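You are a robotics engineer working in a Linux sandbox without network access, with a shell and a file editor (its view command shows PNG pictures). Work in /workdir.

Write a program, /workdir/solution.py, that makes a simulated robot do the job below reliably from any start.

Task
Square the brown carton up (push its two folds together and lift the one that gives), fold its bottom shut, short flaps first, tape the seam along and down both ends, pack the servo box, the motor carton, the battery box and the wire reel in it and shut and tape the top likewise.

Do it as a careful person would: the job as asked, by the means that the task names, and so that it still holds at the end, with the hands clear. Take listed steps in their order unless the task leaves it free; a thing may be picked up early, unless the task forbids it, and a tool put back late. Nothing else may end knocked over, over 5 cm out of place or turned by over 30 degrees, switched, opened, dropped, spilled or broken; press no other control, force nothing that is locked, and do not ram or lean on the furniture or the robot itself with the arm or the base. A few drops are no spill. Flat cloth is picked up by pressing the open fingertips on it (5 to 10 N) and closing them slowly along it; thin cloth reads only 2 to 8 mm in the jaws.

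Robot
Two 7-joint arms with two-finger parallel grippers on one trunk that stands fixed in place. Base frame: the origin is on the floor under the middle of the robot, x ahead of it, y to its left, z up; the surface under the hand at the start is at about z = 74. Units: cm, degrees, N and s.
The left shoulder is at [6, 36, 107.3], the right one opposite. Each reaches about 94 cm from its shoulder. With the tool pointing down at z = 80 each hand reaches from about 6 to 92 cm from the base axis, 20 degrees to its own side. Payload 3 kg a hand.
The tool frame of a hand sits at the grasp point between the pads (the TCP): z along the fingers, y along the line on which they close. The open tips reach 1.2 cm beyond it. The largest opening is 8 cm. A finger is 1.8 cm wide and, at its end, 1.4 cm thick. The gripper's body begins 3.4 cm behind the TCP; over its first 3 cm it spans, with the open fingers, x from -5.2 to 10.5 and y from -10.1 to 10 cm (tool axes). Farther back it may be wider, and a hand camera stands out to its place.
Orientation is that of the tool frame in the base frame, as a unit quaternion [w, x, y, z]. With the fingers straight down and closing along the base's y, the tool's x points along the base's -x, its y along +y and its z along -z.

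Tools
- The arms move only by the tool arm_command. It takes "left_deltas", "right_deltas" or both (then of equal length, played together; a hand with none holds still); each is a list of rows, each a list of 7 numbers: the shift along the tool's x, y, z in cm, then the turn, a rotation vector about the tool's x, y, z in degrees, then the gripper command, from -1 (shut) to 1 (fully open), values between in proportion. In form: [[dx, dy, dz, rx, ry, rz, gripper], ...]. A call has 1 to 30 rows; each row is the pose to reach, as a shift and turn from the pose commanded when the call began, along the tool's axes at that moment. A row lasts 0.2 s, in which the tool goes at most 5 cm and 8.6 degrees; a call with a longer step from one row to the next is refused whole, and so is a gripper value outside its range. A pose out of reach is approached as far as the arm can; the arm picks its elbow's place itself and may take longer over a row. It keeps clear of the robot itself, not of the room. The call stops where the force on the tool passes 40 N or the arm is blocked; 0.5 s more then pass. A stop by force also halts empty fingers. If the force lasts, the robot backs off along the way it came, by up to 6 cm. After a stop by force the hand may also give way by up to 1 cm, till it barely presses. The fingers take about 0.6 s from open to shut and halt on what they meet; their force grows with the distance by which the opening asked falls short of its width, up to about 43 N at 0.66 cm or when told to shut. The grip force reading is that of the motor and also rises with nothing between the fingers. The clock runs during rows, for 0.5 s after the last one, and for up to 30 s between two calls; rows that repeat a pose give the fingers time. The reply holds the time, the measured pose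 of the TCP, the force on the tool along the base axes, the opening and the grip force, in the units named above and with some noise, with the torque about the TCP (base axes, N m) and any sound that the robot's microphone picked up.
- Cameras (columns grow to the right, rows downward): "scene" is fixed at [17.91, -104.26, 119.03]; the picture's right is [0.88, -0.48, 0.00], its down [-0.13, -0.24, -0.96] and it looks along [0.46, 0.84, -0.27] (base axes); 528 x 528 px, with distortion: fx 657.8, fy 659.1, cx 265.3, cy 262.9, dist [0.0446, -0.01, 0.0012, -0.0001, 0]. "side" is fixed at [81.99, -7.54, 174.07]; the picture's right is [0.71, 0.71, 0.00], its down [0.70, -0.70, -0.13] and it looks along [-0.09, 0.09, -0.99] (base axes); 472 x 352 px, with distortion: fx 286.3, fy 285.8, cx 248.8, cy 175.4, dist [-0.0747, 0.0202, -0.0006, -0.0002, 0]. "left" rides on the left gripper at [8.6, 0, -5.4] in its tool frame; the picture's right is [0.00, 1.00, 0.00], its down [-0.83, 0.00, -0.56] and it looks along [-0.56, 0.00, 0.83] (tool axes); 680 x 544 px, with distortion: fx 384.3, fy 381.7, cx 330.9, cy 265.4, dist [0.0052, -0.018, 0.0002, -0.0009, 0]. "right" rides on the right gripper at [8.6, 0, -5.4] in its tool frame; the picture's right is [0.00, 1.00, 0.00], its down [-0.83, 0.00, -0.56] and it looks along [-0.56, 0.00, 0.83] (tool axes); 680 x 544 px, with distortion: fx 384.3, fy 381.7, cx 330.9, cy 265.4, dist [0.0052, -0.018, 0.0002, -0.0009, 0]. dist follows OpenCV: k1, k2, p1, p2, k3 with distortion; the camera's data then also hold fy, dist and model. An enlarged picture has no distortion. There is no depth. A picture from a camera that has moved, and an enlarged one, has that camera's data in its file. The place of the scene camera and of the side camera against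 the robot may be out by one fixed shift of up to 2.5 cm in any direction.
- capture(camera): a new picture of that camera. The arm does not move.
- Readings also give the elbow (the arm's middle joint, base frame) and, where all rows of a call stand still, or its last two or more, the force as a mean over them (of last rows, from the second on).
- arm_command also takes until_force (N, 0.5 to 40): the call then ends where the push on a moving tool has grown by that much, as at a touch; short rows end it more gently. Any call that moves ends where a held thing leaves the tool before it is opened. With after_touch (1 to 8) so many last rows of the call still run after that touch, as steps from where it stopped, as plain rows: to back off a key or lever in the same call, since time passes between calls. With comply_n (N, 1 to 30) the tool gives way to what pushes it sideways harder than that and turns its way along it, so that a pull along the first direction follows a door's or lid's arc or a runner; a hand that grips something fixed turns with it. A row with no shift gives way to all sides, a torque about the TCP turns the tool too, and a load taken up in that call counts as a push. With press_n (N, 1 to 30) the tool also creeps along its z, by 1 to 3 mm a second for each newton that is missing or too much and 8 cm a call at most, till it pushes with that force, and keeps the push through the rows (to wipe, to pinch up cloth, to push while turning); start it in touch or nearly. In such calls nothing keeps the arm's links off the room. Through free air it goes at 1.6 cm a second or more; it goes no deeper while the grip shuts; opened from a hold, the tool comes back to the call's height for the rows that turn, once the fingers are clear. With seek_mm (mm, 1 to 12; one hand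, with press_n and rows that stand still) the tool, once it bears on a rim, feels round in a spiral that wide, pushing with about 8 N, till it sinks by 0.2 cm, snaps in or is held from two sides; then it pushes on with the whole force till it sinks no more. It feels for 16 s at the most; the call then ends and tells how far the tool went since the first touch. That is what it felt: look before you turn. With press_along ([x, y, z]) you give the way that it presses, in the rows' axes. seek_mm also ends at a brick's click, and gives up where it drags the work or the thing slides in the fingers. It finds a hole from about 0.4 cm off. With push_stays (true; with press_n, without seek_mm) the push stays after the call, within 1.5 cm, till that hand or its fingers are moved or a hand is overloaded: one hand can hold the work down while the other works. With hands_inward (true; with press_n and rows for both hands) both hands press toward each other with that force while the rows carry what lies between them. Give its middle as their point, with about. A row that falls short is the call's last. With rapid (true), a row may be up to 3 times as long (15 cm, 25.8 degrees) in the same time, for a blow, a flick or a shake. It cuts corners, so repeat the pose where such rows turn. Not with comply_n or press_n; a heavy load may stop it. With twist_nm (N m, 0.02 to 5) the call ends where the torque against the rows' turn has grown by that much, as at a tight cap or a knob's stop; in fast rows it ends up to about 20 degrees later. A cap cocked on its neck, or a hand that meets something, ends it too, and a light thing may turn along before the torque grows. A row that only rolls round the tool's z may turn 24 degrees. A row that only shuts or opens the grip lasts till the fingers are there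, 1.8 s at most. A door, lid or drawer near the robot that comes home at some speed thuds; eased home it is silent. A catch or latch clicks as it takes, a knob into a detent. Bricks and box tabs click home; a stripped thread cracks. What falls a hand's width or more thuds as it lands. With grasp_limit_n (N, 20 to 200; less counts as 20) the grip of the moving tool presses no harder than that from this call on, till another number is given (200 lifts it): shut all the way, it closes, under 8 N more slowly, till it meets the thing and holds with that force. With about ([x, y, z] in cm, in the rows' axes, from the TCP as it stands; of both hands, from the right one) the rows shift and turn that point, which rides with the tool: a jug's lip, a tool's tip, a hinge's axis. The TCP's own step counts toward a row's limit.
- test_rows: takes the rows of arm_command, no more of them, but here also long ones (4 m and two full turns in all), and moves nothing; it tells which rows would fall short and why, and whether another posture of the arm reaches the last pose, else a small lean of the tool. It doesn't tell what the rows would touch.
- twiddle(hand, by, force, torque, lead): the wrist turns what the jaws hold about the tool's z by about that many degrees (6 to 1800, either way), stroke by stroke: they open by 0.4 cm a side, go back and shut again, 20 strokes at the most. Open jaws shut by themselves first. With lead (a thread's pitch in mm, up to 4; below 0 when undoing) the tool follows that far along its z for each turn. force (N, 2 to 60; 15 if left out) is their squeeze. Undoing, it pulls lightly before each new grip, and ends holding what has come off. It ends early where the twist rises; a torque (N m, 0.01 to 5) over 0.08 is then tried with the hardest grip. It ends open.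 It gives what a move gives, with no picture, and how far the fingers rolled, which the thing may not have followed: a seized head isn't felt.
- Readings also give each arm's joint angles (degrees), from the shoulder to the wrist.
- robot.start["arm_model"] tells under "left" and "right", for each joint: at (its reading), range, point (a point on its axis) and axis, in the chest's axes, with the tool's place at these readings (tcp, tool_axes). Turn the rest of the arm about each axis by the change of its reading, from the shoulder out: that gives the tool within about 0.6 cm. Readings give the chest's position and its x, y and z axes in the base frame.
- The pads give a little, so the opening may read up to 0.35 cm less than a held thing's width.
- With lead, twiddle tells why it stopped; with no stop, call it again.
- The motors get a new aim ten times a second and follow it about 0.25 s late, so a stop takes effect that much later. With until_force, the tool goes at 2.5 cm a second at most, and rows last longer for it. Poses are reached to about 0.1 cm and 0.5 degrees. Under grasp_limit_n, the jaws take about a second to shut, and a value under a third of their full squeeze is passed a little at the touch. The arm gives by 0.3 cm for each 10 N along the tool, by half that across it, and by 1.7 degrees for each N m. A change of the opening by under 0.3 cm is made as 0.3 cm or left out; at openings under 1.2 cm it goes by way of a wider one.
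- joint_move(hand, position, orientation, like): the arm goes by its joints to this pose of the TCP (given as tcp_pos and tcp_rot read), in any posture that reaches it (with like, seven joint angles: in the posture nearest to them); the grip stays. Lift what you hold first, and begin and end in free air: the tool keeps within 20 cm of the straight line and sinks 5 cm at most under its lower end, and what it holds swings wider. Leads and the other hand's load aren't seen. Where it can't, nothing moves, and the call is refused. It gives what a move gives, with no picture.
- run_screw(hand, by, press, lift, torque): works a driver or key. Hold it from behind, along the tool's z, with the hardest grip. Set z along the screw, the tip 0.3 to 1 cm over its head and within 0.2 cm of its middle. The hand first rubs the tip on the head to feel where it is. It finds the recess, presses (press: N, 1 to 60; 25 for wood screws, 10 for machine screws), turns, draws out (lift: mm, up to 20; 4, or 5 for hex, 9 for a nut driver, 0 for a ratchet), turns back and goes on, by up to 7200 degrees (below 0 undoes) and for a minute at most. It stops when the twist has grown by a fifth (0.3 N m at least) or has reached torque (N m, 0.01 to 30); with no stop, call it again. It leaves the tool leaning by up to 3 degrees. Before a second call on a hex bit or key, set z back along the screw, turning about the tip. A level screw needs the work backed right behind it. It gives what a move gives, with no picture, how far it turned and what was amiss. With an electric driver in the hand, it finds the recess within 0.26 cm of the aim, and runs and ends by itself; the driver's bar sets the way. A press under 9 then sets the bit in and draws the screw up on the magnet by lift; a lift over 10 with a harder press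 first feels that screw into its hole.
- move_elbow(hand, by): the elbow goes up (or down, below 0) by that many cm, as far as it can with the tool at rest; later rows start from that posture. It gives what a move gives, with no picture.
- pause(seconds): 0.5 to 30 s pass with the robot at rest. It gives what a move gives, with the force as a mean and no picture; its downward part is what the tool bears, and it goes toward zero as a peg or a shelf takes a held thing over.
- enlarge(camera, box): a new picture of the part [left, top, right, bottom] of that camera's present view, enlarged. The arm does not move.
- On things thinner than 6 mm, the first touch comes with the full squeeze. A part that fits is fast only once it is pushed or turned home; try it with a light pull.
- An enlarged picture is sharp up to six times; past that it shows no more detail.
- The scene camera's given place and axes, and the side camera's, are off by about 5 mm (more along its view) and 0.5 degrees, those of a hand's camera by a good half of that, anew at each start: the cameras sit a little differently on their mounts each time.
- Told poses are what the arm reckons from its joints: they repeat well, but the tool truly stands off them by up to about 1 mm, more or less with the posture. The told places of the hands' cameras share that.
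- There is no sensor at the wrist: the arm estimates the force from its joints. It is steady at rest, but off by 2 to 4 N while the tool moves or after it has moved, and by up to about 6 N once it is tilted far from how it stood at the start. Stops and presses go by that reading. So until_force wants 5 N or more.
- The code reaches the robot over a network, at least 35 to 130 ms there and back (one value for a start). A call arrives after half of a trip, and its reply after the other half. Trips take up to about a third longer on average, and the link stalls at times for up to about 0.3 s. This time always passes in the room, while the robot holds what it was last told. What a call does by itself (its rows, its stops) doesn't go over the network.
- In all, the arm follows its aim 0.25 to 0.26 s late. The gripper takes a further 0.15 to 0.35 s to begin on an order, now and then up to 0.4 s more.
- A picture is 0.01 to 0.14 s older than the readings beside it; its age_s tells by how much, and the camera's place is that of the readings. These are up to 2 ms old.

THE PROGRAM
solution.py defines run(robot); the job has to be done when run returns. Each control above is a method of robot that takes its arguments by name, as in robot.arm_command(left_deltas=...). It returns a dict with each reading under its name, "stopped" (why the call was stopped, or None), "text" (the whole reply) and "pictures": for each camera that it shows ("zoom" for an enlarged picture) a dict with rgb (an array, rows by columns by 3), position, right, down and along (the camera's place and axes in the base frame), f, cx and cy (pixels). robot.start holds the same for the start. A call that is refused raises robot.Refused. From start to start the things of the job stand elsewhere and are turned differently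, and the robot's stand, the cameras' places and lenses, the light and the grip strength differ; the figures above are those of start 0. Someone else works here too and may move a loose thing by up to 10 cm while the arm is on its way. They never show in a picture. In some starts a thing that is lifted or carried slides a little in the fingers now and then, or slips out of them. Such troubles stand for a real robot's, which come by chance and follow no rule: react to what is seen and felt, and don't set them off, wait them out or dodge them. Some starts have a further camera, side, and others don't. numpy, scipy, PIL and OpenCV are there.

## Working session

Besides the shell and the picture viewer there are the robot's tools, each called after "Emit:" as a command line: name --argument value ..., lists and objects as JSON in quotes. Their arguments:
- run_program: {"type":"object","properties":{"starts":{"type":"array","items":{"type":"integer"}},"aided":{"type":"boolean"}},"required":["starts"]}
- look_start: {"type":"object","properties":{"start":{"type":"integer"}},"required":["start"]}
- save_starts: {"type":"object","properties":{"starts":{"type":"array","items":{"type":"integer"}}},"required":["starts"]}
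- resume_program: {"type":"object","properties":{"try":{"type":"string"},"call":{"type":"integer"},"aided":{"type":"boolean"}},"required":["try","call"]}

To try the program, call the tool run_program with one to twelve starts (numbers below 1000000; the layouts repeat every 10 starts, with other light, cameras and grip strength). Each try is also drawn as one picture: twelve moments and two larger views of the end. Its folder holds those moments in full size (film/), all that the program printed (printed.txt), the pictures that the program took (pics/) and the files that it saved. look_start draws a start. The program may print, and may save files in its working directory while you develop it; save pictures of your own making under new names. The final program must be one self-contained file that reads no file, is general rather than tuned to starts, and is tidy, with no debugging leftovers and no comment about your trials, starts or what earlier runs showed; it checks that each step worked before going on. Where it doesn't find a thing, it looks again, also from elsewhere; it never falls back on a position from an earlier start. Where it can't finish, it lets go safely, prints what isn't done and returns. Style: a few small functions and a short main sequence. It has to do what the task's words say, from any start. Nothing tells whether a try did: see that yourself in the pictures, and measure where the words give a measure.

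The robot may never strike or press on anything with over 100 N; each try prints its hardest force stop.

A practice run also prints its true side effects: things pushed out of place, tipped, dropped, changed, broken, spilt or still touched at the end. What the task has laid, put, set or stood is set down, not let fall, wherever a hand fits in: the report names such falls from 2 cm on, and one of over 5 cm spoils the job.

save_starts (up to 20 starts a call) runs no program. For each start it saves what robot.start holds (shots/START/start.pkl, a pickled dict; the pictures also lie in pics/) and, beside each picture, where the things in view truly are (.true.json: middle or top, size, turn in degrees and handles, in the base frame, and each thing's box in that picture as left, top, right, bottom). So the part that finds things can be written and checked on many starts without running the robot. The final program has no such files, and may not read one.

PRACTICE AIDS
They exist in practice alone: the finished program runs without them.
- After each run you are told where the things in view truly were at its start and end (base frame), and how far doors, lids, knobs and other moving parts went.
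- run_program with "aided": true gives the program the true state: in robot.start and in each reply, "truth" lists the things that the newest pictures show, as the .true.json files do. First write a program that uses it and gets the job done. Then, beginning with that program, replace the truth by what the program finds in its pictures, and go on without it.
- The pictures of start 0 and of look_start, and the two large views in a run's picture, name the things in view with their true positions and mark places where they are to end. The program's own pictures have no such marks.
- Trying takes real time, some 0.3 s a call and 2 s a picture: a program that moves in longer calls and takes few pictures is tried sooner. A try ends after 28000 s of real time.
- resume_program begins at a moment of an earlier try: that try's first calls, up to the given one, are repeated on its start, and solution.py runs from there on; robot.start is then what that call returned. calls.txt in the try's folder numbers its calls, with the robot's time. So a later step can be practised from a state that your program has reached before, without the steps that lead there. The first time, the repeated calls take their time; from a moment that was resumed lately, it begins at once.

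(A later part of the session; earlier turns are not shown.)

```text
truly, parts that move: brown carton back wall turns from 90 (shut) to 0 (open) degrees: 178 at the start, 45 to 178 on the way, 91.1 at the end; brown carton back bottom flap turns from 90 (shut) to 0 (open) degrees: 0 at the start, -2.3 to 90.3 on the way, 90 at the end; brown carton back top flap turns from 90 (shut) to 0 (open) degrees: 0 at the start, -115.1 to 90.3 on the way, 90.2 at the end; brown carton front bottom flap turns from 90 (shut) to 0 (open) degrees: 0 at the start, 0 to 90.3 on the way, 90 at the end; brown carton left bottom flap turns from 90 (shut) to 0 (open) degrees: 0 at the start, 0 to 146.5 on the way, 89.7 at the end; brown carton left wall turns from 90 (shut) to 0 (open) degrees: 2 at the start, 2 to 135 on the way, 88.9 at the end; brown carton front top flap turns from 90 (shut) to 0 (open) degrees: 0 at the start, -114.1 to 90.3 on the way, 90.3 at the end; brown carton left top flap turns from 90 (shut) to 0 (open) degrees: 0 at the start, -60.5 to 148.3 on the way, 90 at the end
Done: the carton is packed and taped.

start 93: the program ran to its end; ended at 788 s after 483 calls; force stops 0; side effects: none; picture: runs/065_start93/film.png
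truly, at the start (base frame, cm): brown carton middle [67.0, 2.4, 74.2], turned -81.0 degrees; servo box middle [74.5, 27.1, 76.1], turned -174.0 degrees; brown carton inside top [62.6, 1.7, 81.8], turned -81.0 degrees; motor carton middle [65.7, 27.0, 75.9], turned -92.0 degrees; battery box middle [74.1, 37.8, 76.0], turned 177.0 degrees; wire reel middle [65.1, 37.6, 76.0], turned -178.0 degrees; brown carton back bottom flap middle [60.7, -13.8, 75.1], turned to 0.0 degrees (shut 90.0, open 0.0); brown carton right bottom flap middle [61.6, -17.2, 74.4], turned to -0.0 degrees (shut 90.0, open 0.0); brown carton back wall middle [69.4, -12.4, 75.1], turned to 178.0 degrees (shut 90.0, open 0.0); brown carton right wall middle [70.0, -15.9, 74.4], turned to 2.0 degrees (shut 90.0, open 0.0); brown carton front bottom flap middle [58.2, 1.0, 74.2], turned to 0.0 degrees (shut 90.0, open 0.0); brown carton back top flap middle [78.2, -10.9, 75.1], turned to 0.0 degrees (shut 90.0, open 0.0); brown carton left bottom flap middle [58.0, 4.5, 74.8], turned to 0.0 degrees (shut 90.0, open 0.0); red tape gun middle [73.1, -32.0, 76.9], turned 2.0 degrees; spares tray middle [69.9, 32.4, 74.6], turned -178.0 degrees; brown carton left wall middle [66.4, 5.9, 74.8], turned to 2.0 degrees (shut 90.0, open 0.0)
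truly, at the end (base frame, cm): brown carton middle [67.1, 4.7, 79.2], turned -20.0 degrees; servo box middle [66.0, 1.1, 76.0], turned -110.0 degrees; brown carton inside top [64.5, -2.5, 74.8], turned -20.0 degrees; motor carton middle [63.5, -6.0, 75.8], turned 70.0 degrees; battery box middle [63.6, -5.9, 78.9], turned 70.0 degrees; wire reel middle [66.0, 1.0, 79.3], turned 161.0 degrees; red tape gun middle [73.3, -32.2, 76.9], turned 2.0 degrees; brown carton right top flap middle [71.5, -5.1, 83.9], turned to 90.0 degrees (shut 90.0, open 0.0); brown carton back top flap middle [63.4, -6.2, 84.3], turned to 90.2 degrees (shut 90.0, open 0.0); brown carton back wall middle [62.2, -9.8, 79.2], turned to 91.2 degrees (shut 90.0, open 0.0); brown carton right wall middle [75.1, -6.4, 79.2], turned to 88.8 degrees (shut 90.0, open 0.0); brown carton front top flap middle [65.8, 1.1, 84.3], turned to 90.3 degrees (shut 90.0, open 0.0); brown carton back bottom flap middle [63.4, -6.2, 74.2], turned to 90.0 degrees (shut 90.0, open 0.0); brown carton left top flap middle [57.7, 0.0, 83.9], turned to 90.0 degrees (shut 90.0, open 0.0); teal t-shirt middle [93.2, -50.7, 78.4], its own corners (two of the hem, then the upper outer ends) [[92.4, -41.3, 74.4], [95.2, -51.8, 74.2], [80.3, -42.7, 75.2], [99.2, -43.8, 74.1]], the middle of its top edge [90.0, -61.8, 74.4], 12% lying open; brown carton front bottom flap middle [65.8, 1.1, 74.2], turned to 90.0 degrees (shut 90.0, open 0.0)
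truly, parts that move: brown carton back bottom flap turns from 90 (shut) to 0 (open) degrees: 0 at the start, -2.3 to 90.3 on the way, 90 at the end; brown carton right bottom flap turns from 90 (shut) to 0 (open) degrees: -0 at the start, -0 to 147.5 on the way, 89.7 at the end; brown carton back wall turns from 90 (shut) to 0 (open) degrees: 178 at the start, 45 to 178 on the way, 91.2 at the end; brown carton right wall turns from 90 (shut) to 0 (open) degrees: 2 at the start, 2 to 135 on the way, 88.8 at the end; brown carton front bottom flap turns from 90 (shut) to 0 (open) degrees: 0 at the start, 0 to 90.3 on the way, 90 at the end; brown carton back top flap turns from 90 (shut) to 0 (open) degrees: 0 at the start, -115.2 to 90.3 on the way, 90.2 at the end; brown carton left bottom flap turns from 90 (shut) to 0 (open) degrees: 0 at the start, 0 to 146.9 on the way, 89.7 at the end; brown carton left wall turns from 90 (shut) to 0 (open) degrees: 2 at the start, 2 to 135 on the way, 88.8 at the end
pack the battery box: stopped in row 3 (left hand): the held thing left the tool; the commanded pose is now the measured one
Done: the carton is packed and taped.

start 94: the program ran to its end; ended at 769 s after 461 calls; force stops 0; side effects: none; picture: runs/065_start94/film.png
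truly, at the start (base frame, cm): brown carton middle [68.0, 4.9, 74.2], turned -69.0 degrees; servo box middle [78.4, 28.1, 76.1], turned 176.0 degrees; brown carton inside top [63.8, 3.3, 81.8], turned -69.0 degrees; motor carton middle [69.7, 29.6, 75.9], turned -102.0 degrees; battery box middle [79.8, 38.7, 76.0], turned 167.0 degrees; wire reel middle [70.9, 40.1, 76.0], turned 172.0 degrees; brown carton left bottom flap middle [58.8, 5.2, 74.8], turned to 0.0 degrees (shut 90.0, open 0.0); brown carton front bottom flap middle [59.7, 1.8, 74.2], turned to 0.0 degrees (shut 90.0, open 0.0); brown carton back bottom flap middle [65.0, -12.2, 75.1], turned to 0.0 degrees (shut 90.0, open 0.0); spares tray middle [74.8, 34.1, 74.6], turned 172.0 degrees; brown carton right bottom flap middle [66.6, -15.4, 74.4], turned to -0.0 degrees (shut 90.0, open 0.0); brown carton left wall middle [66.7, 8.2, 74.8], turned to 2.0 degrees (shut 90.0, open 0.0); brown carton back wall middle [73.3, -9.1, 75.1], turned to 178.0 degrees (shut 90.0, open 0.0)
truly, at the end (base frame, cm): brown carton middle [66.8, 6.5, 79.2], turned -21.0 degrees; servo box middle [65.6, 3.2, 76.0], turned -112.0 degrees; brown carton inside top [64.1, -0.6, 74.8], turned -21.0 degrees; motor carton middle [62.8, -4.1, 75.8], turned 69.0 degrees; battery box middle [62.8, -4.0, 78.9], turned -111.0 degrees; wire reel middle [65.4, 2.8, 79.3], turned 148.0 degrees; red tape gun middle [73.1, -27.3, 76.9], turned 3.0 degrees; brown carton right top flap middle [71.0, -3.3, 83.9], turned to 90.0 degrees (shut 90.0, open 0.0); brown carton back top flap middle [62.8, -4.3, 84.3], turned to 90.2 degrees (shut 90.0, open 0.0); brown carton back wall middle [61.4, -7.9, 79.2], turned to 90.6 degrees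 (shut 90.0, open 0.0); brown carton right wall middle [74.6, -4.7, 79.2], turned to 89.4 degrees (shut 90.0, open 0.0); brown carton front top flap middle [65.5, 3.0, 84.3], turned to 90.3 degrees (shut 90.0, open 0.0); brown carton left top flap middle [57.3, 2.0, 83.9], turned to 90.0 degrees (shut 90.0, open 0.0); brown carton back bottom flap middle [62.8, -4.3, 74.2], turned to 90.0 degrees (shut 90.0, open 0.0); brown carton front bottom flap middle [65.5, 3.0, 74.2], turned to 90.0 degrees (shut 90.0, open 0.0); brown carton left wall middle [53.7, 3.4, 79.2], turned to 89.4 degrees (shut 90.0, open 0.0)
truly, parts that move: brown carton left bottom flap turns from 90 (shut) to 0 (open) degrees: 0 at the start, 0 to 145.8 on the way, 89.7 at the end; brown carton front bottom flap turns from 90 (shut) to 0 (open) degrees: 0 at the start, 0 to 90.3 on the way, 90 at the end; brown carton back bottom flap turns from 90 (shut) to 0 (open) degrees: 0 at the start, -2.2 to 90.3 on the way, 90 at the end; brown carton right bottom flap turns from 90 (shut) to 0 (open) degrees: -0 at the start, -0 to 148.5 on the way, 89.7 at the end; brown carton left wall turns from 90 (shut) to 0 (open) degrees: 2 at the start, 2 to 135 on the way, 89.4 at the end; brown carton back wall turns from 90 (shut) to 0 (open) degrees: 178 at the start, 45 to 178 on the way, 90.6 at the end; brown carton right top flap turns from 90 (shut) to 0 (open) degrees: -0 at the start, -70 to 145.4 on the way, 90 at the end; brown carton back top flap turns from 90 (shut) to 0 (open) degrees: 0 at the start, -115.4 to 90.3 on the way, 90.2 at the end
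Done: the carton is packed and taped.

start 95: the program ran to its end; ended at 783 s after 462 calls; force stops 0; side effects: none; picture: runs/065_start95/film.png
truly, at the start (base frame, cm): brown carton middle [74.5, 2.2, 74.2], turned -104.0 degrees; servo box middle [68.8, 35.2, 76.1], turned 128.0 degrees; brown carton inside top [70.2, 3.2, 81.8], turned -104.0 degrees; motor carton middle [64.1, 42.7, 75.9], turned -150.0 degrees; battery box middle [77.7, 41.1, 76.0], turned 119.0 degrees; wire reel middle [72.8, 48.7, 76.0], turned 124.0 degrees; spares tray middle [70.9, 41.9, 74.6], turned 124.0 degrees; brown carton back bottom flap middle [62.4, -10.3, 75.1], turned to 0.0 degrees (shut 90.0, open 0.0); brown carton right bottom flap middle [61.9, -13.9, 74.4], turned to -0.0 degrees (shut 90.0, open 0.0); brown carton left bottom flap middle [67.1, 7.6, 74.8], turned to 0.0 degrees (shut 90.0, open 0.0); brown carton front bottom flap middle [65.9, 4.2, 74.2], turned to 0.0 degrees (shut 90.0, open 0.0); brown carton back wall middle [71.0, -12.4, 75.1], turned to 178.0 degrees (shut 90.0, open 0.0); brown carton right wall middle [70.2, -15.9, 74.4], turned to 2.0 degrees (shut 90.0, open 0.0)
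truly, at the end (base frame, cm): brown carton middle [67.5, 3.8, 79.2], turned -19.0 degrees; servo box middle [66.2, 0.3, 76.0], turned 72.0 degrees; brown carton inside top [65.0, -3.5, 74.8], turned -19.0 degrees; motor carton middle [64.0, -6.9, 75.8], turned -108.0 degrees; battery box middle [63.9, -7.1, 78.9], turned -108.0 degrees; wire reel middle [66.2, -0.1, 79.3], turned 95.0 degrees; red tape gun middle [72.2, -33.9, 76.9], turned 0.0 degrees; brown carton back top flap middle [63.9, -7.2, 84.3], turned to 90.2 degrees (shut 90.0, open 0.0); brown carton right top flap middle [72.1, -5.9, 83.9], turned to 90.0 degrees (shut 90.0, open 0.0); brown carton back wall middle [62.7, -10.8, 79.2], turned to 90.4 degrees (shut 90.0, open 0.0); brown carton right wall middle [75.7, -7.1, 79.2], turned to 89.6 degrees (shut 90.0, open 0.0); brown carton front top flap middle [66.3, 0.2, 84.3], turned to 90.3 degrees (shut 90.0, open 0.0); brown carton back bottom flap middle [63.9, -7.2, 74.2], turned to 90.0 degrees (shut 90.0, open 0.0); brown carton left top flap middle [58.1, -1.2, 83.9], turned to 90.0 degrees (shut 90.0, open 0.0); teal t-shirt middle [93.3, -50.7, 78.4], its own corners (two of the hem, then the upper outer ends) [[92.4, -41.3, 74.4], [95.2, -51.7, 74.2], [80.4, -42.6, 75.2], [99.2, -43.8, 74.1]], the middle of its top edge [90.0, -61.7, 74.4], 12% lying open; brown carton left wall middle [54.5, 0.0, 79.2], turned to 89.6 degrees (shut 90.0, open 0.0)
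truly, parts that move: brown carton back bottom flap turns from 90 (shut) to 0 (open) degrees: 0 at the start, -2.2 to 90.3 on the way, 90 at the end; brown carton right bottom flap turns from 90 (shut) to 0 (open) degrees: -0 at the start, -0 to 152 on the way, 89.7 at the end; brown carton left bottom flap turns from 90 (shut) to 0 (open) degrees: 0 at the start, 0 to 141.5 on the way, 89.7 at the end; brown carton front bottom flap turns from 90 (shut) to 0 (open) degrees: 0 at the start, 0 to 90.4 on the way, 90 at the end; brown carton back wall turns from 90 (shut) to 0 (open) degrees: 178 at the start, 45 to 178 on the way, 90.4 at the end; brown carton right wall turns from 90 (shut) to 0 (open) degrees: 2 at the start, 2 to 135 on the way, 89.6 at the end; brown carton right top flap turns from 90 (shut) to 0 (open) degrees: -0 at the start, -68.7 to 144.5 on the way, 90 at the end; brown carton back top flap turns from 90 (shut) to 0 (open) degrees: 0 at the start, -115 to 90.3 on the way, 90.2 at the end
Done: the carton is packed and taped.

start 96: the program ran to its end; ended at 776 s after 464 calls; force stops 0; side effects: none; picture: runs/065_start96/film.png
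truly, at the start (base frame, cm): brown carton middle [73.4, 0.3, 74.2], turned -110.0 degrees; servo box middle [75.9, 36.7, 76.1], turned -9.0 degrees; brown carton inside top [69.2, 1.9, 81.8], turned -110.0 degrees; motor carton middle [84.4, 34.5, 75.9], turned 73.0 degrees; battery box middle [73.6, 26.3, 76.0], turned -18.0 degrees; wire reel middle [82.3, 24.1, 76.0], turned -13.0 degrees; brown carton back wall middle [68.2, -13.7, 75.1], turned to 178.0 degrees (shut 90.0, open 0.0); brown carton back bottom flap middle [59.8, -10.7, 75.1], turned to 0.0 degrees (shut 90.0, open 0.0); brown carton back top flap middle [76.5, -16.8, 75.1], turned to 0.0 degrees (shut 90.0, open 0.0); brown carton front bottom flap middle [65.0, 3.4, 74.2], turned to 0.0 degrees (shut 90.0, open 0.0); brown carton left wall middle [74.6, 3.6, 74.8], turned to 2.0 degrees (shut 90.0, open 0.0); brown carton front top flap middle [81.7, -2.7, 74.2], turned to 0.0 degrees (shut 90.0, open 0.0); brown carton left bottom flap middle [66.6, 6.6, 74.8], turned to 0.0 degrees (shut 90.0, open 0.0); brown carton left top flap middle [82.5, 0.7, 74.8], turned to 0.0 degrees (shut 90.0, open 0.0); spares tray middle [79.0, 30.4, 74.6], turned -13.0 degrees; red tape gun middle [84.1, -39.2, 76.9], turned -17.0 degrees
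truly, at the end (base frame, cm): brown carton middle [67.2, 1.4, 79.2], turned -20.0 degrees; servo box middle [66.0, -2.1, 76.0], turned -109.0 degrees; brown carton inside top [64.6, -5.9, 74.8], turned -20.0 degrees; motor carton middle [63.5, -9.3, 75.8], turned -110.0 degrees; battery box middle [63.5, -9.1, 78.9], turned 70.0 degrees; wire reel middle [65.9, -2.2, 79.3], turned -23.0 degrees; red tape gun middle [83.9, -39.5, 76.9], turned -17.0 degrees; brown carton right top flap middle [71.6, -8.4, 83.9], turned to 90.0 degrees (shut 90.0, open 0.0); brown carton right wall middle [75.2, -9.7, 79.2], turned to 89.8 degrees (shut 90.0, open 0.0); brown carton back top flap middle [63.3, -9.5, 84.3], turned to 90.1 degrees (shut 90.0, open 0.0); brown carton back wall middle [62.1, -13.1, 79.2], turned to 90.2 degrees (shut 90.0, open 0.0); teal t-shirt middle [98.3, -60.7, 78.4], its own corners (two of the hem, then the upper outer ends) [[97.4, -51.3, 74.4], [100.2, -61.7, 74.2], [85.4, -52.6, 75.2], [104.2, -53.8, 74.1]], the middle of its top edge [95.0, -71.7, 74.4], 12% lying open; brown carton front top flap middle [65.9, -2.2, 84.3], turned to 90.3 degrees (shut 90.0, open 0.0); brown carton left top flap middle [57.7, -3.4, 83.9], turned to 90.0 degrees (shut 90.0, open 0.0); brown carton back bottom flap middle [63.3, -9.5, 74.2], turned to 90.0 degrees (shut 90.0, open 0.0); carton leaflet middle [114.0, -12.9, 87.3], turned -84.0 degrees
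truly, parts that move: brown carton back wall turns from 90 (shut) to 0 (open) degrees: 178 at the start, 45 to 178 on the way, 90.2 at the end; brown carton back bottom flap turns from 90 (shut) to 0 (open) degrees: 0 at the start, -2.2 to 90.3 on the way, 90 at the end; brown carton back top flap turns from 90 (shut) to 0 (open) degrees: 0 at the start, -114.8 to 90.3 on the way, 90.1 at the end; brown carton front bottom flap turns from 90 (shut) to 0 (open) degrees: 0 at the start, 0 to 90.3 on the way, 90 at the end; brown carton left wall turns from 90 (shut) to 0 (open) degrees: 2 at the start, 2 to 135 on the way, 89.8 at the end; brown carton front top flap turns from 90 (shut) to 0 (open) degrees: 0 at the start, -114.6 to 90.3 on the way, 90.3 at the end; brown carton left bottom flap turns from 90 (shut) to 0 (open) degrees: 0 at the start, 0 to 145.3 on the way, 89.7 at the end; brown carton left top flap turns from 90 (shut) to 0 (open) degrees: 0 at the start, -63.3 to 149 on the way, 90 at the end
tape the top: the tape is not cut
Done: the carton is packed and taped.

start 97: the program ran to its end; ended at 774 s after 463 calls; force stops 0; side effects: none; picture: runs/065_start97/film.png
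truly, at the start (base frame, cm): brown carton middle [71.0, 0.5, 74.2], turned -90.0 degrees; servo box middle [66.9, 36.7, 76.1], turned 76.0 degrees; brown carton inside top [66.5, 0.5, 81.8], turned -90.0 degrees; motor carton middle [69.9, 45.0, 75.9], turned 158.0 degrees; battery box middle [77.1, 33.4, 76.0], turned 67.0 degrees; wire reel middle [80.1, 41.9, 76.0], turned 72.0 degrees; brown carton back bottom flap middle [62.1, -14.5, 75.1], turned to 0.0 degrees (shut 90.0, open 0.0); brown carton back wall middle [71.0, -14.5, 75.1], turned to 178.0 degrees (shut 90.0, open 0.0); brown carton right bottom flap middle [62.5, -18.0, 74.4], turned to -0.0 degrees (shut 90.0, open 0.0); brown carton right wall middle [71.0, -18.0, 74.4], turned to 2.0 degrees (shut 90.0, open 0.0); brown carton back top flap middle [79.9, -14.5, 75.1], turned to 0.0 degrees (shut 90.0, open 0.0); brown carton front bottom flap middle [62.1, 0.5, 74.2], turned to 0.0 degrees (shut 90.0, open 0.0); brown carton right top flap middle [79.5, -18.0, 74.4], turned to -0.0 degrees (shut 90.0, open 0.0); brown carton left bottom flap middle [62.5, 4.0, 74.8], turned to 0.0 degrees (shut 90.0, open 0.0); brown carton left wall middle [71.0, 4.0, 74.8], turned to 2.0 degrees (shut 90.0, open 0.0); brown carton front top flap middle [79.9, 0.5, 74.2], turned to 0.0 degrees (shut 90.0, open 0.0)
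truly, at the end (base frame, cm): brown carton middle [66.9, 1.1, 79.2], turned -19.0 degrees; servo box middle [65.9, -2.4, 76.0], turned 71.0 degrees; brown carton inside top [64.3, -6.2, 74.8], turned -19.0 degrees; motor carton middle [63.4, -9.7, 75.8], turned -109.0 degrees; battery box middle [63.5, -9.5, 78.9], turned -109.0 degrees; wire reel middle [65.9, -2.7, 79.3], turned 48.0 degrees; red tape gun middle [71.8, -39.1, 76.9], turned 0.0 degrees; brown carton back top flap middle [63.1, -9.8, 84.3], turned to 90.2 degrees (shut 90.0, open 0.0); brown carton right top flap middle [71.3, -8.6, 83.9], turned to 90.0 degrees (shut 90.0, open 0.0); brown carton back wall middle [61.8, -13.4, 79.2], turned to 90.1 degrees (shut 90.0, open 0.0); brown carton right wall middle [74.9, -9.9, 79.2], turned to 89.9 degrees (shut 90.0, open 0.0); brown carton front top flap middle [65.6, -2.5, 84.3], turned to 90.3 degrees (shut 90.0, open 0.0); brown carton back bottom flap middle [63.1, -9.8, 74.2], turned to 90.0 degrees (shut 90.0, open 0.0); teal t-shirt middle [93.3, -55.7, 78.4], its own corners (two of the hem, then the upper outer ends) [[92.4, -46.3, 74.4], [95.2, -56.7, 74.2], [80.4, -47.6, 75.2], [99.2, -48.8, 74.1]], the middle of its top edge [90.0, -66.7, 74.4], 12% lying open; brown carton left top flap middle [57.4, -3.8, 83.9], turned to 90.0 degrees (shut 90.0, open 0.0); brown carton front bottom flap middle [65.6, -2.5, 74.2], turned to 90.0 degrees (shut 90.0, open 0.0)
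truly, parts that move: brown carton back bottom flap turns from 90 (shut) to 0 (open) degrees: 0 at the start, -2.4 to 90.3 on the way, 90 at the end; brown carton back wall turns from 90 (shut) to 0 (open) degrees: 178 at the start, 45 to 178 on the way, 90.1 at the end; brown carton right bottom flap turns from 90 (shut) to 0 (open) degrees: -0 at the start, -0 to 150.1 on the way, 89.7 at the end; brown carton right wall turns from 90 (shut) to 0 (open) degrees: 2 at the start, 2 to 135 on the way, 89.9 at the end; brown carton back top flap turns from 90 (shut) to 0 (open) degrees: 0 at the start, -115.3 to 90.3 on the way, 90.2 at the end; brown carton front bottom flap turns from 90 (shut) to 0 (open) degrees: 0 at the start, 0 to 90.3 on the way, 90 at the end; brown carton right top flap turns from 90 (shut) to 0 (open) degrees: -0 at the start, -69.9 to 146.1 on the way, 90 at the end; brown carton left bottom flap turns from 90 (shut) to 0 (open) degrees: 0 at the start, 0 to 145.2 on the way, 89.7 at the end
Done: the carton is packed and taped.

start 98: the program ran to its end; ended at 781 s after 459 calls; force stops 0; side effects: none; picture: runs/065_start98/film.png
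truly, at the start (base frame, cm): brown carton middle [73.4, -0.6, 74.2], turned -100.0 degrees; servo box middle [83.5, 19.9, 76.1], turned -179.0 degrees; brown carton inside top [69.0, 0.2, 81.8], turned -100.0 degrees; motor carton middle [74.8, 20.7, 75.9], turned -97.0 degrees; battery box middle [84.1, 30.6, 76.0], turned 172.0 degrees; wire reel middle [75.1, 31.3, 76.0], turned 177.0 degrees; brown carton back wall middle [70.8, -15.3, 75.1], turned to 178.0 degrees (shut 90.0, open 0.0); brown carton back bottom flap middle [62.1, -13.8, 75.1], turned to 0.0 degrees (shut 90.0, open 0.0); brown carton right bottom flap middle [61.8, -17.3, 74.4], turned to -0.0 degrees (shut 90.0, open 0.0); brown carton back top flap middle [79.5, -16.9, 75.1], turned to 0.0 degrees (shut 90.0, open 0.0); brown carton front bottom flap middle [64.7, 1.0, 74.2], turned to 0.0 degrees (shut 90.0, open 0.0); brown carton left bottom flap middle [65.7, 4.4, 74.8], turned to 0.0 degrees (shut 90.0, open 0.0); brown carton left wall middle [74.0, 2.9, 74.8], turned to 2.0 degrees (shut 90.0, open 0.0); red tape gun middle [77.7, -36.6, 76.9], turned -11.0 degrees; brown carton front top flap middle [82.2, -2.1, 74.2], turned to 0.0 degrees (shut 90.0, open 0.0); brown carton left top flap middle [82.4, 1.4, 74.8], turned to 0.0 degrees (shut 90.0, open 0.0)
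truly, at the end (base frame, cm): brown carton middle [66.7, -2.8, 79.2], turned -21.0 degrees; servo box middle [65.6, -6.3, 76.0], turned -112.0 degrees; brown carton inside top [63.9, -10.0, 74.8], turned -21.0 degrees; motor carton middle [62.7, -13.5, 75.8], turned 69.0 degrees; battery box middle [62.7, -13.5, 78.9], turned 69.0 degrees; wire reel middle [65.5, -6.5, 79.3], turned 159.0 degrees; red tape gun middle [77.6, -36.9, 76.9], turned -11.0 degrees; brown carton right top flap middle [70.9, -12.8, 83.9], turned to 90.0 degrees (shut 90.0, open 0.0); brown carton back top flap middle [62.8, -13.7, 84.3], turned to 90.2 degrees (shut 90.0, open 0.0); brown carton right wall middle [74.5, -14.1, 79.2], turned to 88.8 degrees (shut 90.0, open 0.0); brown carton back wall middle [61.4, -17.2, 79.2], turned to 91.2 degrees (shut 90.0, open 0.0); brown carton front top flap middle [65.3, -6.4, 84.3], turned to 90.3 degrees (shut 90.0, open 0.0); brown carton back bottom flap middle [62.8, -13.7, 74.2], turned to 90.0 degrees (shut 90.0, open 0.0); brown carton left top flap middle [57.2, -7.3, 83.9], turned to 90.0 degrees (shut 90.0, open 0.0); teal t-shirt middle [93.2, -55.7, 78.4], its own corners (two of the hem, then the upper outer ends) [[92.4, -46.3, 74.4], [95.2, -56.8, 74.2], [80.3, -47.7, 75.2], [99.2, -48.8, 74.1]], the middle of its top edge [90.0, -66.8, 74.4], 12% lying open; brown carton front bottom flap middle [65.3, -6.4, 74.2], turned to 90.0 degrees (shut 90.0, open 0.0)
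truly, parts that move: brown carton back wall turns from 90 (shut) to 0 (open) degrees: 178 at the start, 45 to 178 on the way, 91.2 at the end; brown carton back bottom flap turns from 90 (shut) to 0 (open) degrees: 0 at the start, -2.4 to 90.3 on the way, 90 at the end; brown carton right bottom flap turns from 90 (shut) to 0 (open) degrees: -0 at the start, -0 to 148.5 on the way, 89.7 at the end; brown carton back top flap turns from 90 (shut) to 0 (open) degrees: 0 at the start, -114.6 to 90.3 on the way, 90.2 at the end; brown carton front bottom flap turns from 90 (shut) to 0 (open) degrees: 0 at the start, 0 to 90.3 on the way, 90 at the end; brown carton left bottom flap turns from 90 (shut) to 0 (open) degrees: 0 at the start, 0 to 146.5 on the way, 89.7 at the end; brown carton left wall turns from 90 (shut) to 0 (open) degrees: 2 at the start, 2 to 135 on the way, 88.8 at the end; brown carton front top flap turns from 90 (shut) to 0 (open) degrees: 0 at the start, -114.2 to 90.3 on the way, 90.3 at the end
Done: the carton is packed and taped.

start 99: the program ran to its end; ended at 783 s after 459 calls; force stops 0; side effects: none; picture: runs/065_start99/film.png
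truly, at the start (base frame, cm): brown carton middle [68.7, -10.2, 74.2], turned -73.0 degrees; servo box middle [79.0, 24.1, 76.1], turned -174.0 degrees; brown carton inside top [64.5, -11.5, 81.8], turned -73.0 degrees; motor carton middle [70.2, 24.0, 75.9], turned -92.0 degrees; battery box middle [78.5, 34.8, 76.0], turned 177.0 degrees; wire reel middle [69.5, 34.6, 76.0], turned -178.0 degrees; brown carton left bottom flap middle [59.6, -9.3, 74.8], turned to 0.0 degrees (shut 90.0, open 0.0); brown carton front bottom flap middle [60.2, -12.8, 74.2], turned to 0.0 degrees (shut 90.0, open 0.0); brown carton left wall middle [67.7, -6.8, 74.8], turned to 2.0 degrees (shut 90.0, open 0.0); brown carton back bottom flap middle [64.7, -27.1, 75.1], turned to 0.0 degrees (shut 90.0, open 0.0); brown carton back wall middle [73.2, -24.5, 75.1], turned to 178.0 degrees (shut 90.0, open 0.0); brown carton right bottom flap middle [66.1, -30.4, 74.4], turned to -0.0 degrees (shut 90.0, open 0.0); brown carton left top flap middle [75.8, -4.3, 74.8], turned to 0.0 degrees (shut 90.0, open 0.0); spares tray middle [74.3, 29.4, 74.6], turned -178.0 degrees; brown carton front top flap middle [77.2, -7.6, 74.2], turned to 0.0 degrees (shut 90.0, open 0.0); brown carton back top flap middle [81.6, -21.9, 75.1], turned to 0.0 degrees (shut 90.0, open 0.0)
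truly, at the end (base frame, cm): brown carton middle [67.1, 0.6, 79.2], turned -24.0 degrees; servo box middle [65.9, -2.9, 76.0], turned -114.0 degrees; brown carton inside top [64.1, -6.4, 74.8], turned -24.0 degrees; motor carton middle [62.8, -9.8, 75.8], turned 67.0 degrees; battery box middle [62.9, -9.8, 78.9], turned 66.0 degrees; wire reel middle [65.9, -3.0, 79.3], turned 159.0 degrees; red tape gun middle [68.5, -42.6, 76.9], turned -7.0 degrees; brown carton back top flap middle [62.7, -10.1, 84.3], turned to 90.1 degrees (shut 90.0, open 0.0); brown carton back wall middle [61.2, -13.6, 79.2], turned to 91.0 degrees (shut 90.0, open 0.0); brown carton right top flap middle [70.9, -9.5, 83.9], turned to 90.0 degrees (shut 90.0, open 0.0); brown carton right wall middle [74.4, -11.0, 79.2], turned to 89.0 degrees (shut 90.0, open 0.0); brown carton back bottom flap middle [62.7, -10.1, 74.2], turned to 90.0 degrees (shut 90.0, open 0.0); brown carton front top flap middle [65.6, -2.9, 84.3], turned to 90.3 degrees (shut 90.0, open 0.0); brown carton left top flap middle [57.5, -3.5, 83.9], turned to 90.0 degrees (shut 90.0, open 0.0); teal t-shirt middle [93.3, -60.7, 78.4], its own corners (two of the hem, then the upper outer ends) [[92.4, -51.3, 74.4], [95.2, -61.7, 74.2], [80.4, -52.6, 75.2], [99.2, -53.8, 74.1]], the middle of its top edge [90.0, -71.7, 74.4], 12% lying open; brown carton left wall middle [53.9, -2.0, 79.2], turned to 89.0 degrees (shut 90.0, open 0.0)
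truly, parts that move: brown carton left bottom flap turns from 90 (shut) to 0 (open) degrees: 0 at the start, 0 to 145.9 on the way, 89.7 at the end; brown carton front bottom flap turns from 90 (shut) to 0 (open) degrees: 0 at the start, 0 to 90.3 on the way, 90 at the end; brown carton left wall turns from 90 (shut) to 0 (open) degrees: 2 at the start, 2 to 135 on the way, 89 at the end; brown carton back bottom flap turns from 90 (shut) to 0 (open) degrees: 0 at the start, -2.3 to 90.4 on the way, 90 at the end; brown carton back wall turns from 90 (shut) to 0 (open) degrees: 178 at the start, 45 to 178 on the way, 91 at the end; brown carton right bottom flap turns from 90 (shut) to 0 (open) degrees: -0 at the start, -0 to 151.2 on the way, 89.7 at the end; brown carton left top flap turns from 90 (shut) to 0 (open) degrees: 0 at the start, -62.8 to 148.5 on the way, 90 at the end; brown carton front top flap turns from 90 (shut) to 0 (open) degrees: 0 at the start, -114 to 90.3 on the way, 90.3 at the end
Done: the carton is packed and taped.
```

```bash
cd /workdir; ls; ls runs | tail -20; cat runs/065_start96/printed.txt; grep -n -i -E "sound|CONTRAST|tape" runs/065_start96/detail.txt | tail -80
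```

```text
__pycache__
dev
pics
runs
shots
solution.py
start0
tmp
061_start83
061_start85
061_start88
061_start89
062_start83
062_start85
062_start88
062_start89
063_start82
064_start84
065_start90
065_start91
065_start92
065_start93
065_start94
065_start95
065_start96
065_start97
065_start98
065_start99
tape the top: the tape is not cut
Done: the carton is packed and taped.

193:  #149 t253 lay_tape:757  r[ 84.1 -12.8 105.2] F[ 5  2 -7] g2.3 G20 heard=rip
195:  #150 t256 lay_tape:758  r[ 83.  -12.3 108.8] F[ 1  2 -6] g2.19 G20
196:  #151 t257 lay_tape:759  r[ 83.  -12.3 108.5] F[ 1  2 -6] g2.19 G20
197:  #152 t258 lay_tape:759  r[ 83.  -12.3 108.3] F[ 1  2 -6] g2.19 G20
198:  #153 t258 lay_tape:759  r[ 83.  -12.3 108.1] F[ 2  2 -3] g2.19 G20 heard=rip
200:  #154 t260 lay_tape:760  r[ 79.9 -11.2 108.1] F[5 2 1] g2.19 G20 heard=rip
201:  #155 t264 lay_tape:761  l[66.2 -0.5 95.4] F[ 1 -2  3] g5.99
202:  #156 t265 lay_tape:762  l[66.2 -0.5 93.4] F[-3  1 15] g5.99
203:  #157 t272 lay_tape:763  r[ 54.   -2.1 110.3] F[ 2  4 -6] g2.19 G20 heard=rip, rip, rip, rip
204:  #158 t277 lay_tape:764  r[ 37.9   3.6 101.2] F[ 2  2 -7] g2.19 G19
205:  #159 t278 lay_tape:765  r[ 38.6   3.4 101.2] F[ 1  3 -7] g2.19 G20
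206:  #160 t278 lay_tape:765  r[ 38.8   3.2 101.3] F[ 1  3 -7] g2.19 G20
207:  #161 t279 lay_tape:765  r[ 39.1   3.2 101.3] F[ 2  3 -7] g2.19 G20
208:  #162 t280 lay_tape:765  r[ 39.3   3.2 101.3] F[ 1  3 -7] g2.19 G20
209:  #163 t281 lay_tape:765  r[ 39.4   3.2 101.3] F[-1  4 -7] g2.19 G20
210:  #164 t281 lay_tape:765  r[ 39.6   3.1 101.3] F[-4  4 -5] g2.19 G20 heard=rip
212:  #165 t283 lay_tape:766  r[39.8  3.  98.8] F[-2  6 -5] g2.24 G20 heard=rip
214:  #166 t287 lay_tape:767  r[ 45.1   1.1 103.4] F[ 1  4 -6] g2.27 G20 heard=snap
215:  #167 t288 lay_tape:768  r[ 41.1   2.5 103.3] F[ 2  3 -6] g2.27 G20
216:  #168 t290 lay_tape:769  l[ 68.4   5.7 103.4] F[ 0 -1  2] g5.99
217:  #169 t291 lay_tape:770  r[ 48.    0.  109.5] F[ 2  4 -7] g2.19 G20
218:   MOVED red tape gun [ 88.7 -14.3  99.1] -> [ 50.4  -0.9 106.6] -21.0 90
219:   HELD red tape gun [-3.46  1.67 -0.07] yaw -21.0 tilt 90
220:  #171 t296 tape:895  r[ 74.  -38.1 105.1] F[ 1  3 -6] g2.19 G20
231:  #183 t315 tape_contrast:775  l[ 49.2  -0.6 104.9] F[0 1 1] g7.99 r[ 79.5 -11.  104.8] F[1 0 0] g7.99
232:   CONTRAST [0.57 0.61 0.45 0.51 0.55 0.58] [0.15 0.18 0.47 0.49 0.5  0.5 ]
233:== put the tape gun aside
257:   MOVED red tape gun [ 50.4  -0.9 106.6] -> [ 83.9 -39.5  76.9] -17.0 0
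258:   FOUND tape gun 1 [ 83.91 -39.53] -17
259:   ERR tape gun [ 0.02 -0.03 -2.9 ] yaw 0.2 tilt 0
448:== tape the top
468:   FOUND tape gun 1 [ 83.89 -39.54] -17
469:   ERR tape gun [ 0.   -0.04 -2.9 ] yaw 0.2 tilt 0
475:  #395 t672 tape:888  r[ 88.4 -14.4 105. ] F[ 1  3 -6] g2.19 G20
477:  #397 t673 tape:890  r[ 88.5 -14.3  95.4] F[ 1  3 -6] g2.19 G20
478:   MOVED red tape gun [ 83.9 -39.5  76.9] -> [ 88.8 -14.5  91.7] 161.0 90
479:   HELD red tape gun [-3.29  1.71 -0.05] yaw 161.0 tilt 90
480:  #399 t676 lay_tape:751  l[60.2 -4.3 95.9] F[ 0 -2  1] g7.97
481:  #400 t678 lay_tape:752 joint_move l[60.2 -4.2 96. ] F[ 1 -3  0] g7.97
482:  #401 t679 lay_tape:753  l[60.2 -4.2 92. ] F[ 2 -2  0] g7.97
483:  #402 t681 lay_tape:754  l[60.2 -4.3 86. ] F[-1 -2 11] g5.83
484:  #403 t682 lay_tape:755  r[ 87.  -14.   94.9] F[ 1  3 -6] g2.19 G20
485:  #404 t683 lay_tape:756  r[ 86.1 -13.6  94.9] F[ 2  3 -6] g2.19 G20
486:  #405 t684 lay_tape:756  r[ 85.9 -13.5  94.9] F[ 1  3 -8] g2.19 G20
487:  #406 t684 lay_tape:756  r[ 85.7 -13.4  94.8] F[ 1  3 -7] g2.19 G20
488:  #407 t685 lay_tape:756  r[ 85.5 -13.3  94.9] F[ 1  3 -7] g2.19 G20
489:  #408 t686 lay_tape:756  r[ 85.3 -13.3  94.8] F[ 4  2 -7] g2.19 G20
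490:  #409 t687 lay_tape:756  r[ 85.1 -13.2  95. ] F[ 5  1 -7] g2.21 G20
491:  #410 t687 lay_tape:756  r[ 84.9 -13.1  95. ] F[ 6  0 -7] g2.24 G21 heard=rip
493:  #411 t689 lay_tape:757  r[ 84.7 -13.   98. ] F[ 5  1 -8] g2.27 G20
494:  #412 t690 lay_tape:757  r[ 84.5 -12.9  98. ] F[ 6  1 -7] g2.3 G20 heard=rip
496:  #413 t693 lay_tape:758  r[ 83.1 -12.5 101.4] F[ 2  2 -6] g2.19 G20
497:  #414 t694 lay_tape:759  r[ 83.1 -12.5 101.2] F[ 2  2 -5] g2.19 G21
498:  #415 t695 lay_tape:759  r[ 83.1 -12.5 101. ] F[ 2  2 -5] g2.19 G20
499:  #416 t696 lay_tape:759  r[ 83.1 -12.5 100.7] F[ 1  2 -5] g2.19 G20
500:  #417 t696 lay_tape:759  r[ 83.1 -12.5 100.6] F[ 2  2 -1] g2.19 G20
501:  #418 t697 lay_tape:759  r[ 83.2 -12.5 100.6] F[4 2 3] g2.19 G20 heard=rip
503:  #419 t699 lay_tape:760  r[ 80.2 -11.5 100.6] F[6 1 6] g2.19 G20 heard=rip
504:  #420 t703 lay_tape:761  l[66.4 -0.5 88.1] F[0 0 1] g5.97
505:  #421 t704 lay_tape:762  l[66.4 -0.5 86. ] F[-3  1 14] g6.02
506:  #422 t711 lay_tape:763  r[ 54.1  -2.1 102.4] F[ 2  2 -8] g2.19 G20 heard=rip, rip, rip
507:  #423 t715 lay_tape:764  r[38.1  3.6 93.9] F[ 1  2 -6] g2.19 G20
508:  #424 t716 lay_tape:765  r[38.7  3.4 94. ] F[ 1  2 -6] g2.19 G20
509:  #425 t717 lay_tape:765  r[39.   3.3 94. ] F[ 2  2 -6] g2.19 G20
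510:  #426 t718 lay_tape:765  r[39.2  3.3 94. ] F[ 1  2 -7] g2.19 G20
511:  #427 t719 lay_tape:765  r[39.4  3.1 94. ] F[ 1  2 -6] g2.19 G20
512:  #428 t720 lay_tape:765  r[39.7  3.1 94. ] F[ 1  3 -6] g2.19 G20
513:  #429 t721 lay_tape:765  r[39.8  3.  94. ] F[-1  4 -7] g2.19 G20
514:  #430 t721 lay_tape:765  r[39.9  3.  94. ] F[-4  4 -5] g2.19 G20 heard=rip
516:  #431 t723 lay_tape:766  r[40.1  3.  91.4] F[-4  4 -5] g2.21 G20 heard=rip
518:  #432 t727 lay_tape:767  r[45.5  1.  96.1] F[ 1  3 -7] g2.27 G20
519:  #433 t731 tape:895  r[ 74.  -38.  105.1] F[ 1  3 -8] g2.19 G20 heard=snap
525:tape the top: the tape is not cut
536:  #451 t764 tape_contrast:775  l[49.5 -0.4 97.6] F[2 1 0] g7.97 r[ 79.6 -11.2  97.5] F[ 1 -1  0] g7.99
537:   CONTRAST [0.54 0.61 0.44 0.5  0.51 0.57] [0.2  0.23 0.46 0.48 0.51 0.52]
538:== put the tape gun back
561:   MOVED red tape gun [ 88.8 -14.5  91.7] -> [ 83.9 -39.5  76.9] -17.0 0
562:   FOUND tape gun 1 [ 83.92 -39.49] -17
563:   ERR tape gun [ 0.02  0.01 -2.9 ] yaw 0.3 tilt 0
564:Done: the carton is packed and taped.
```

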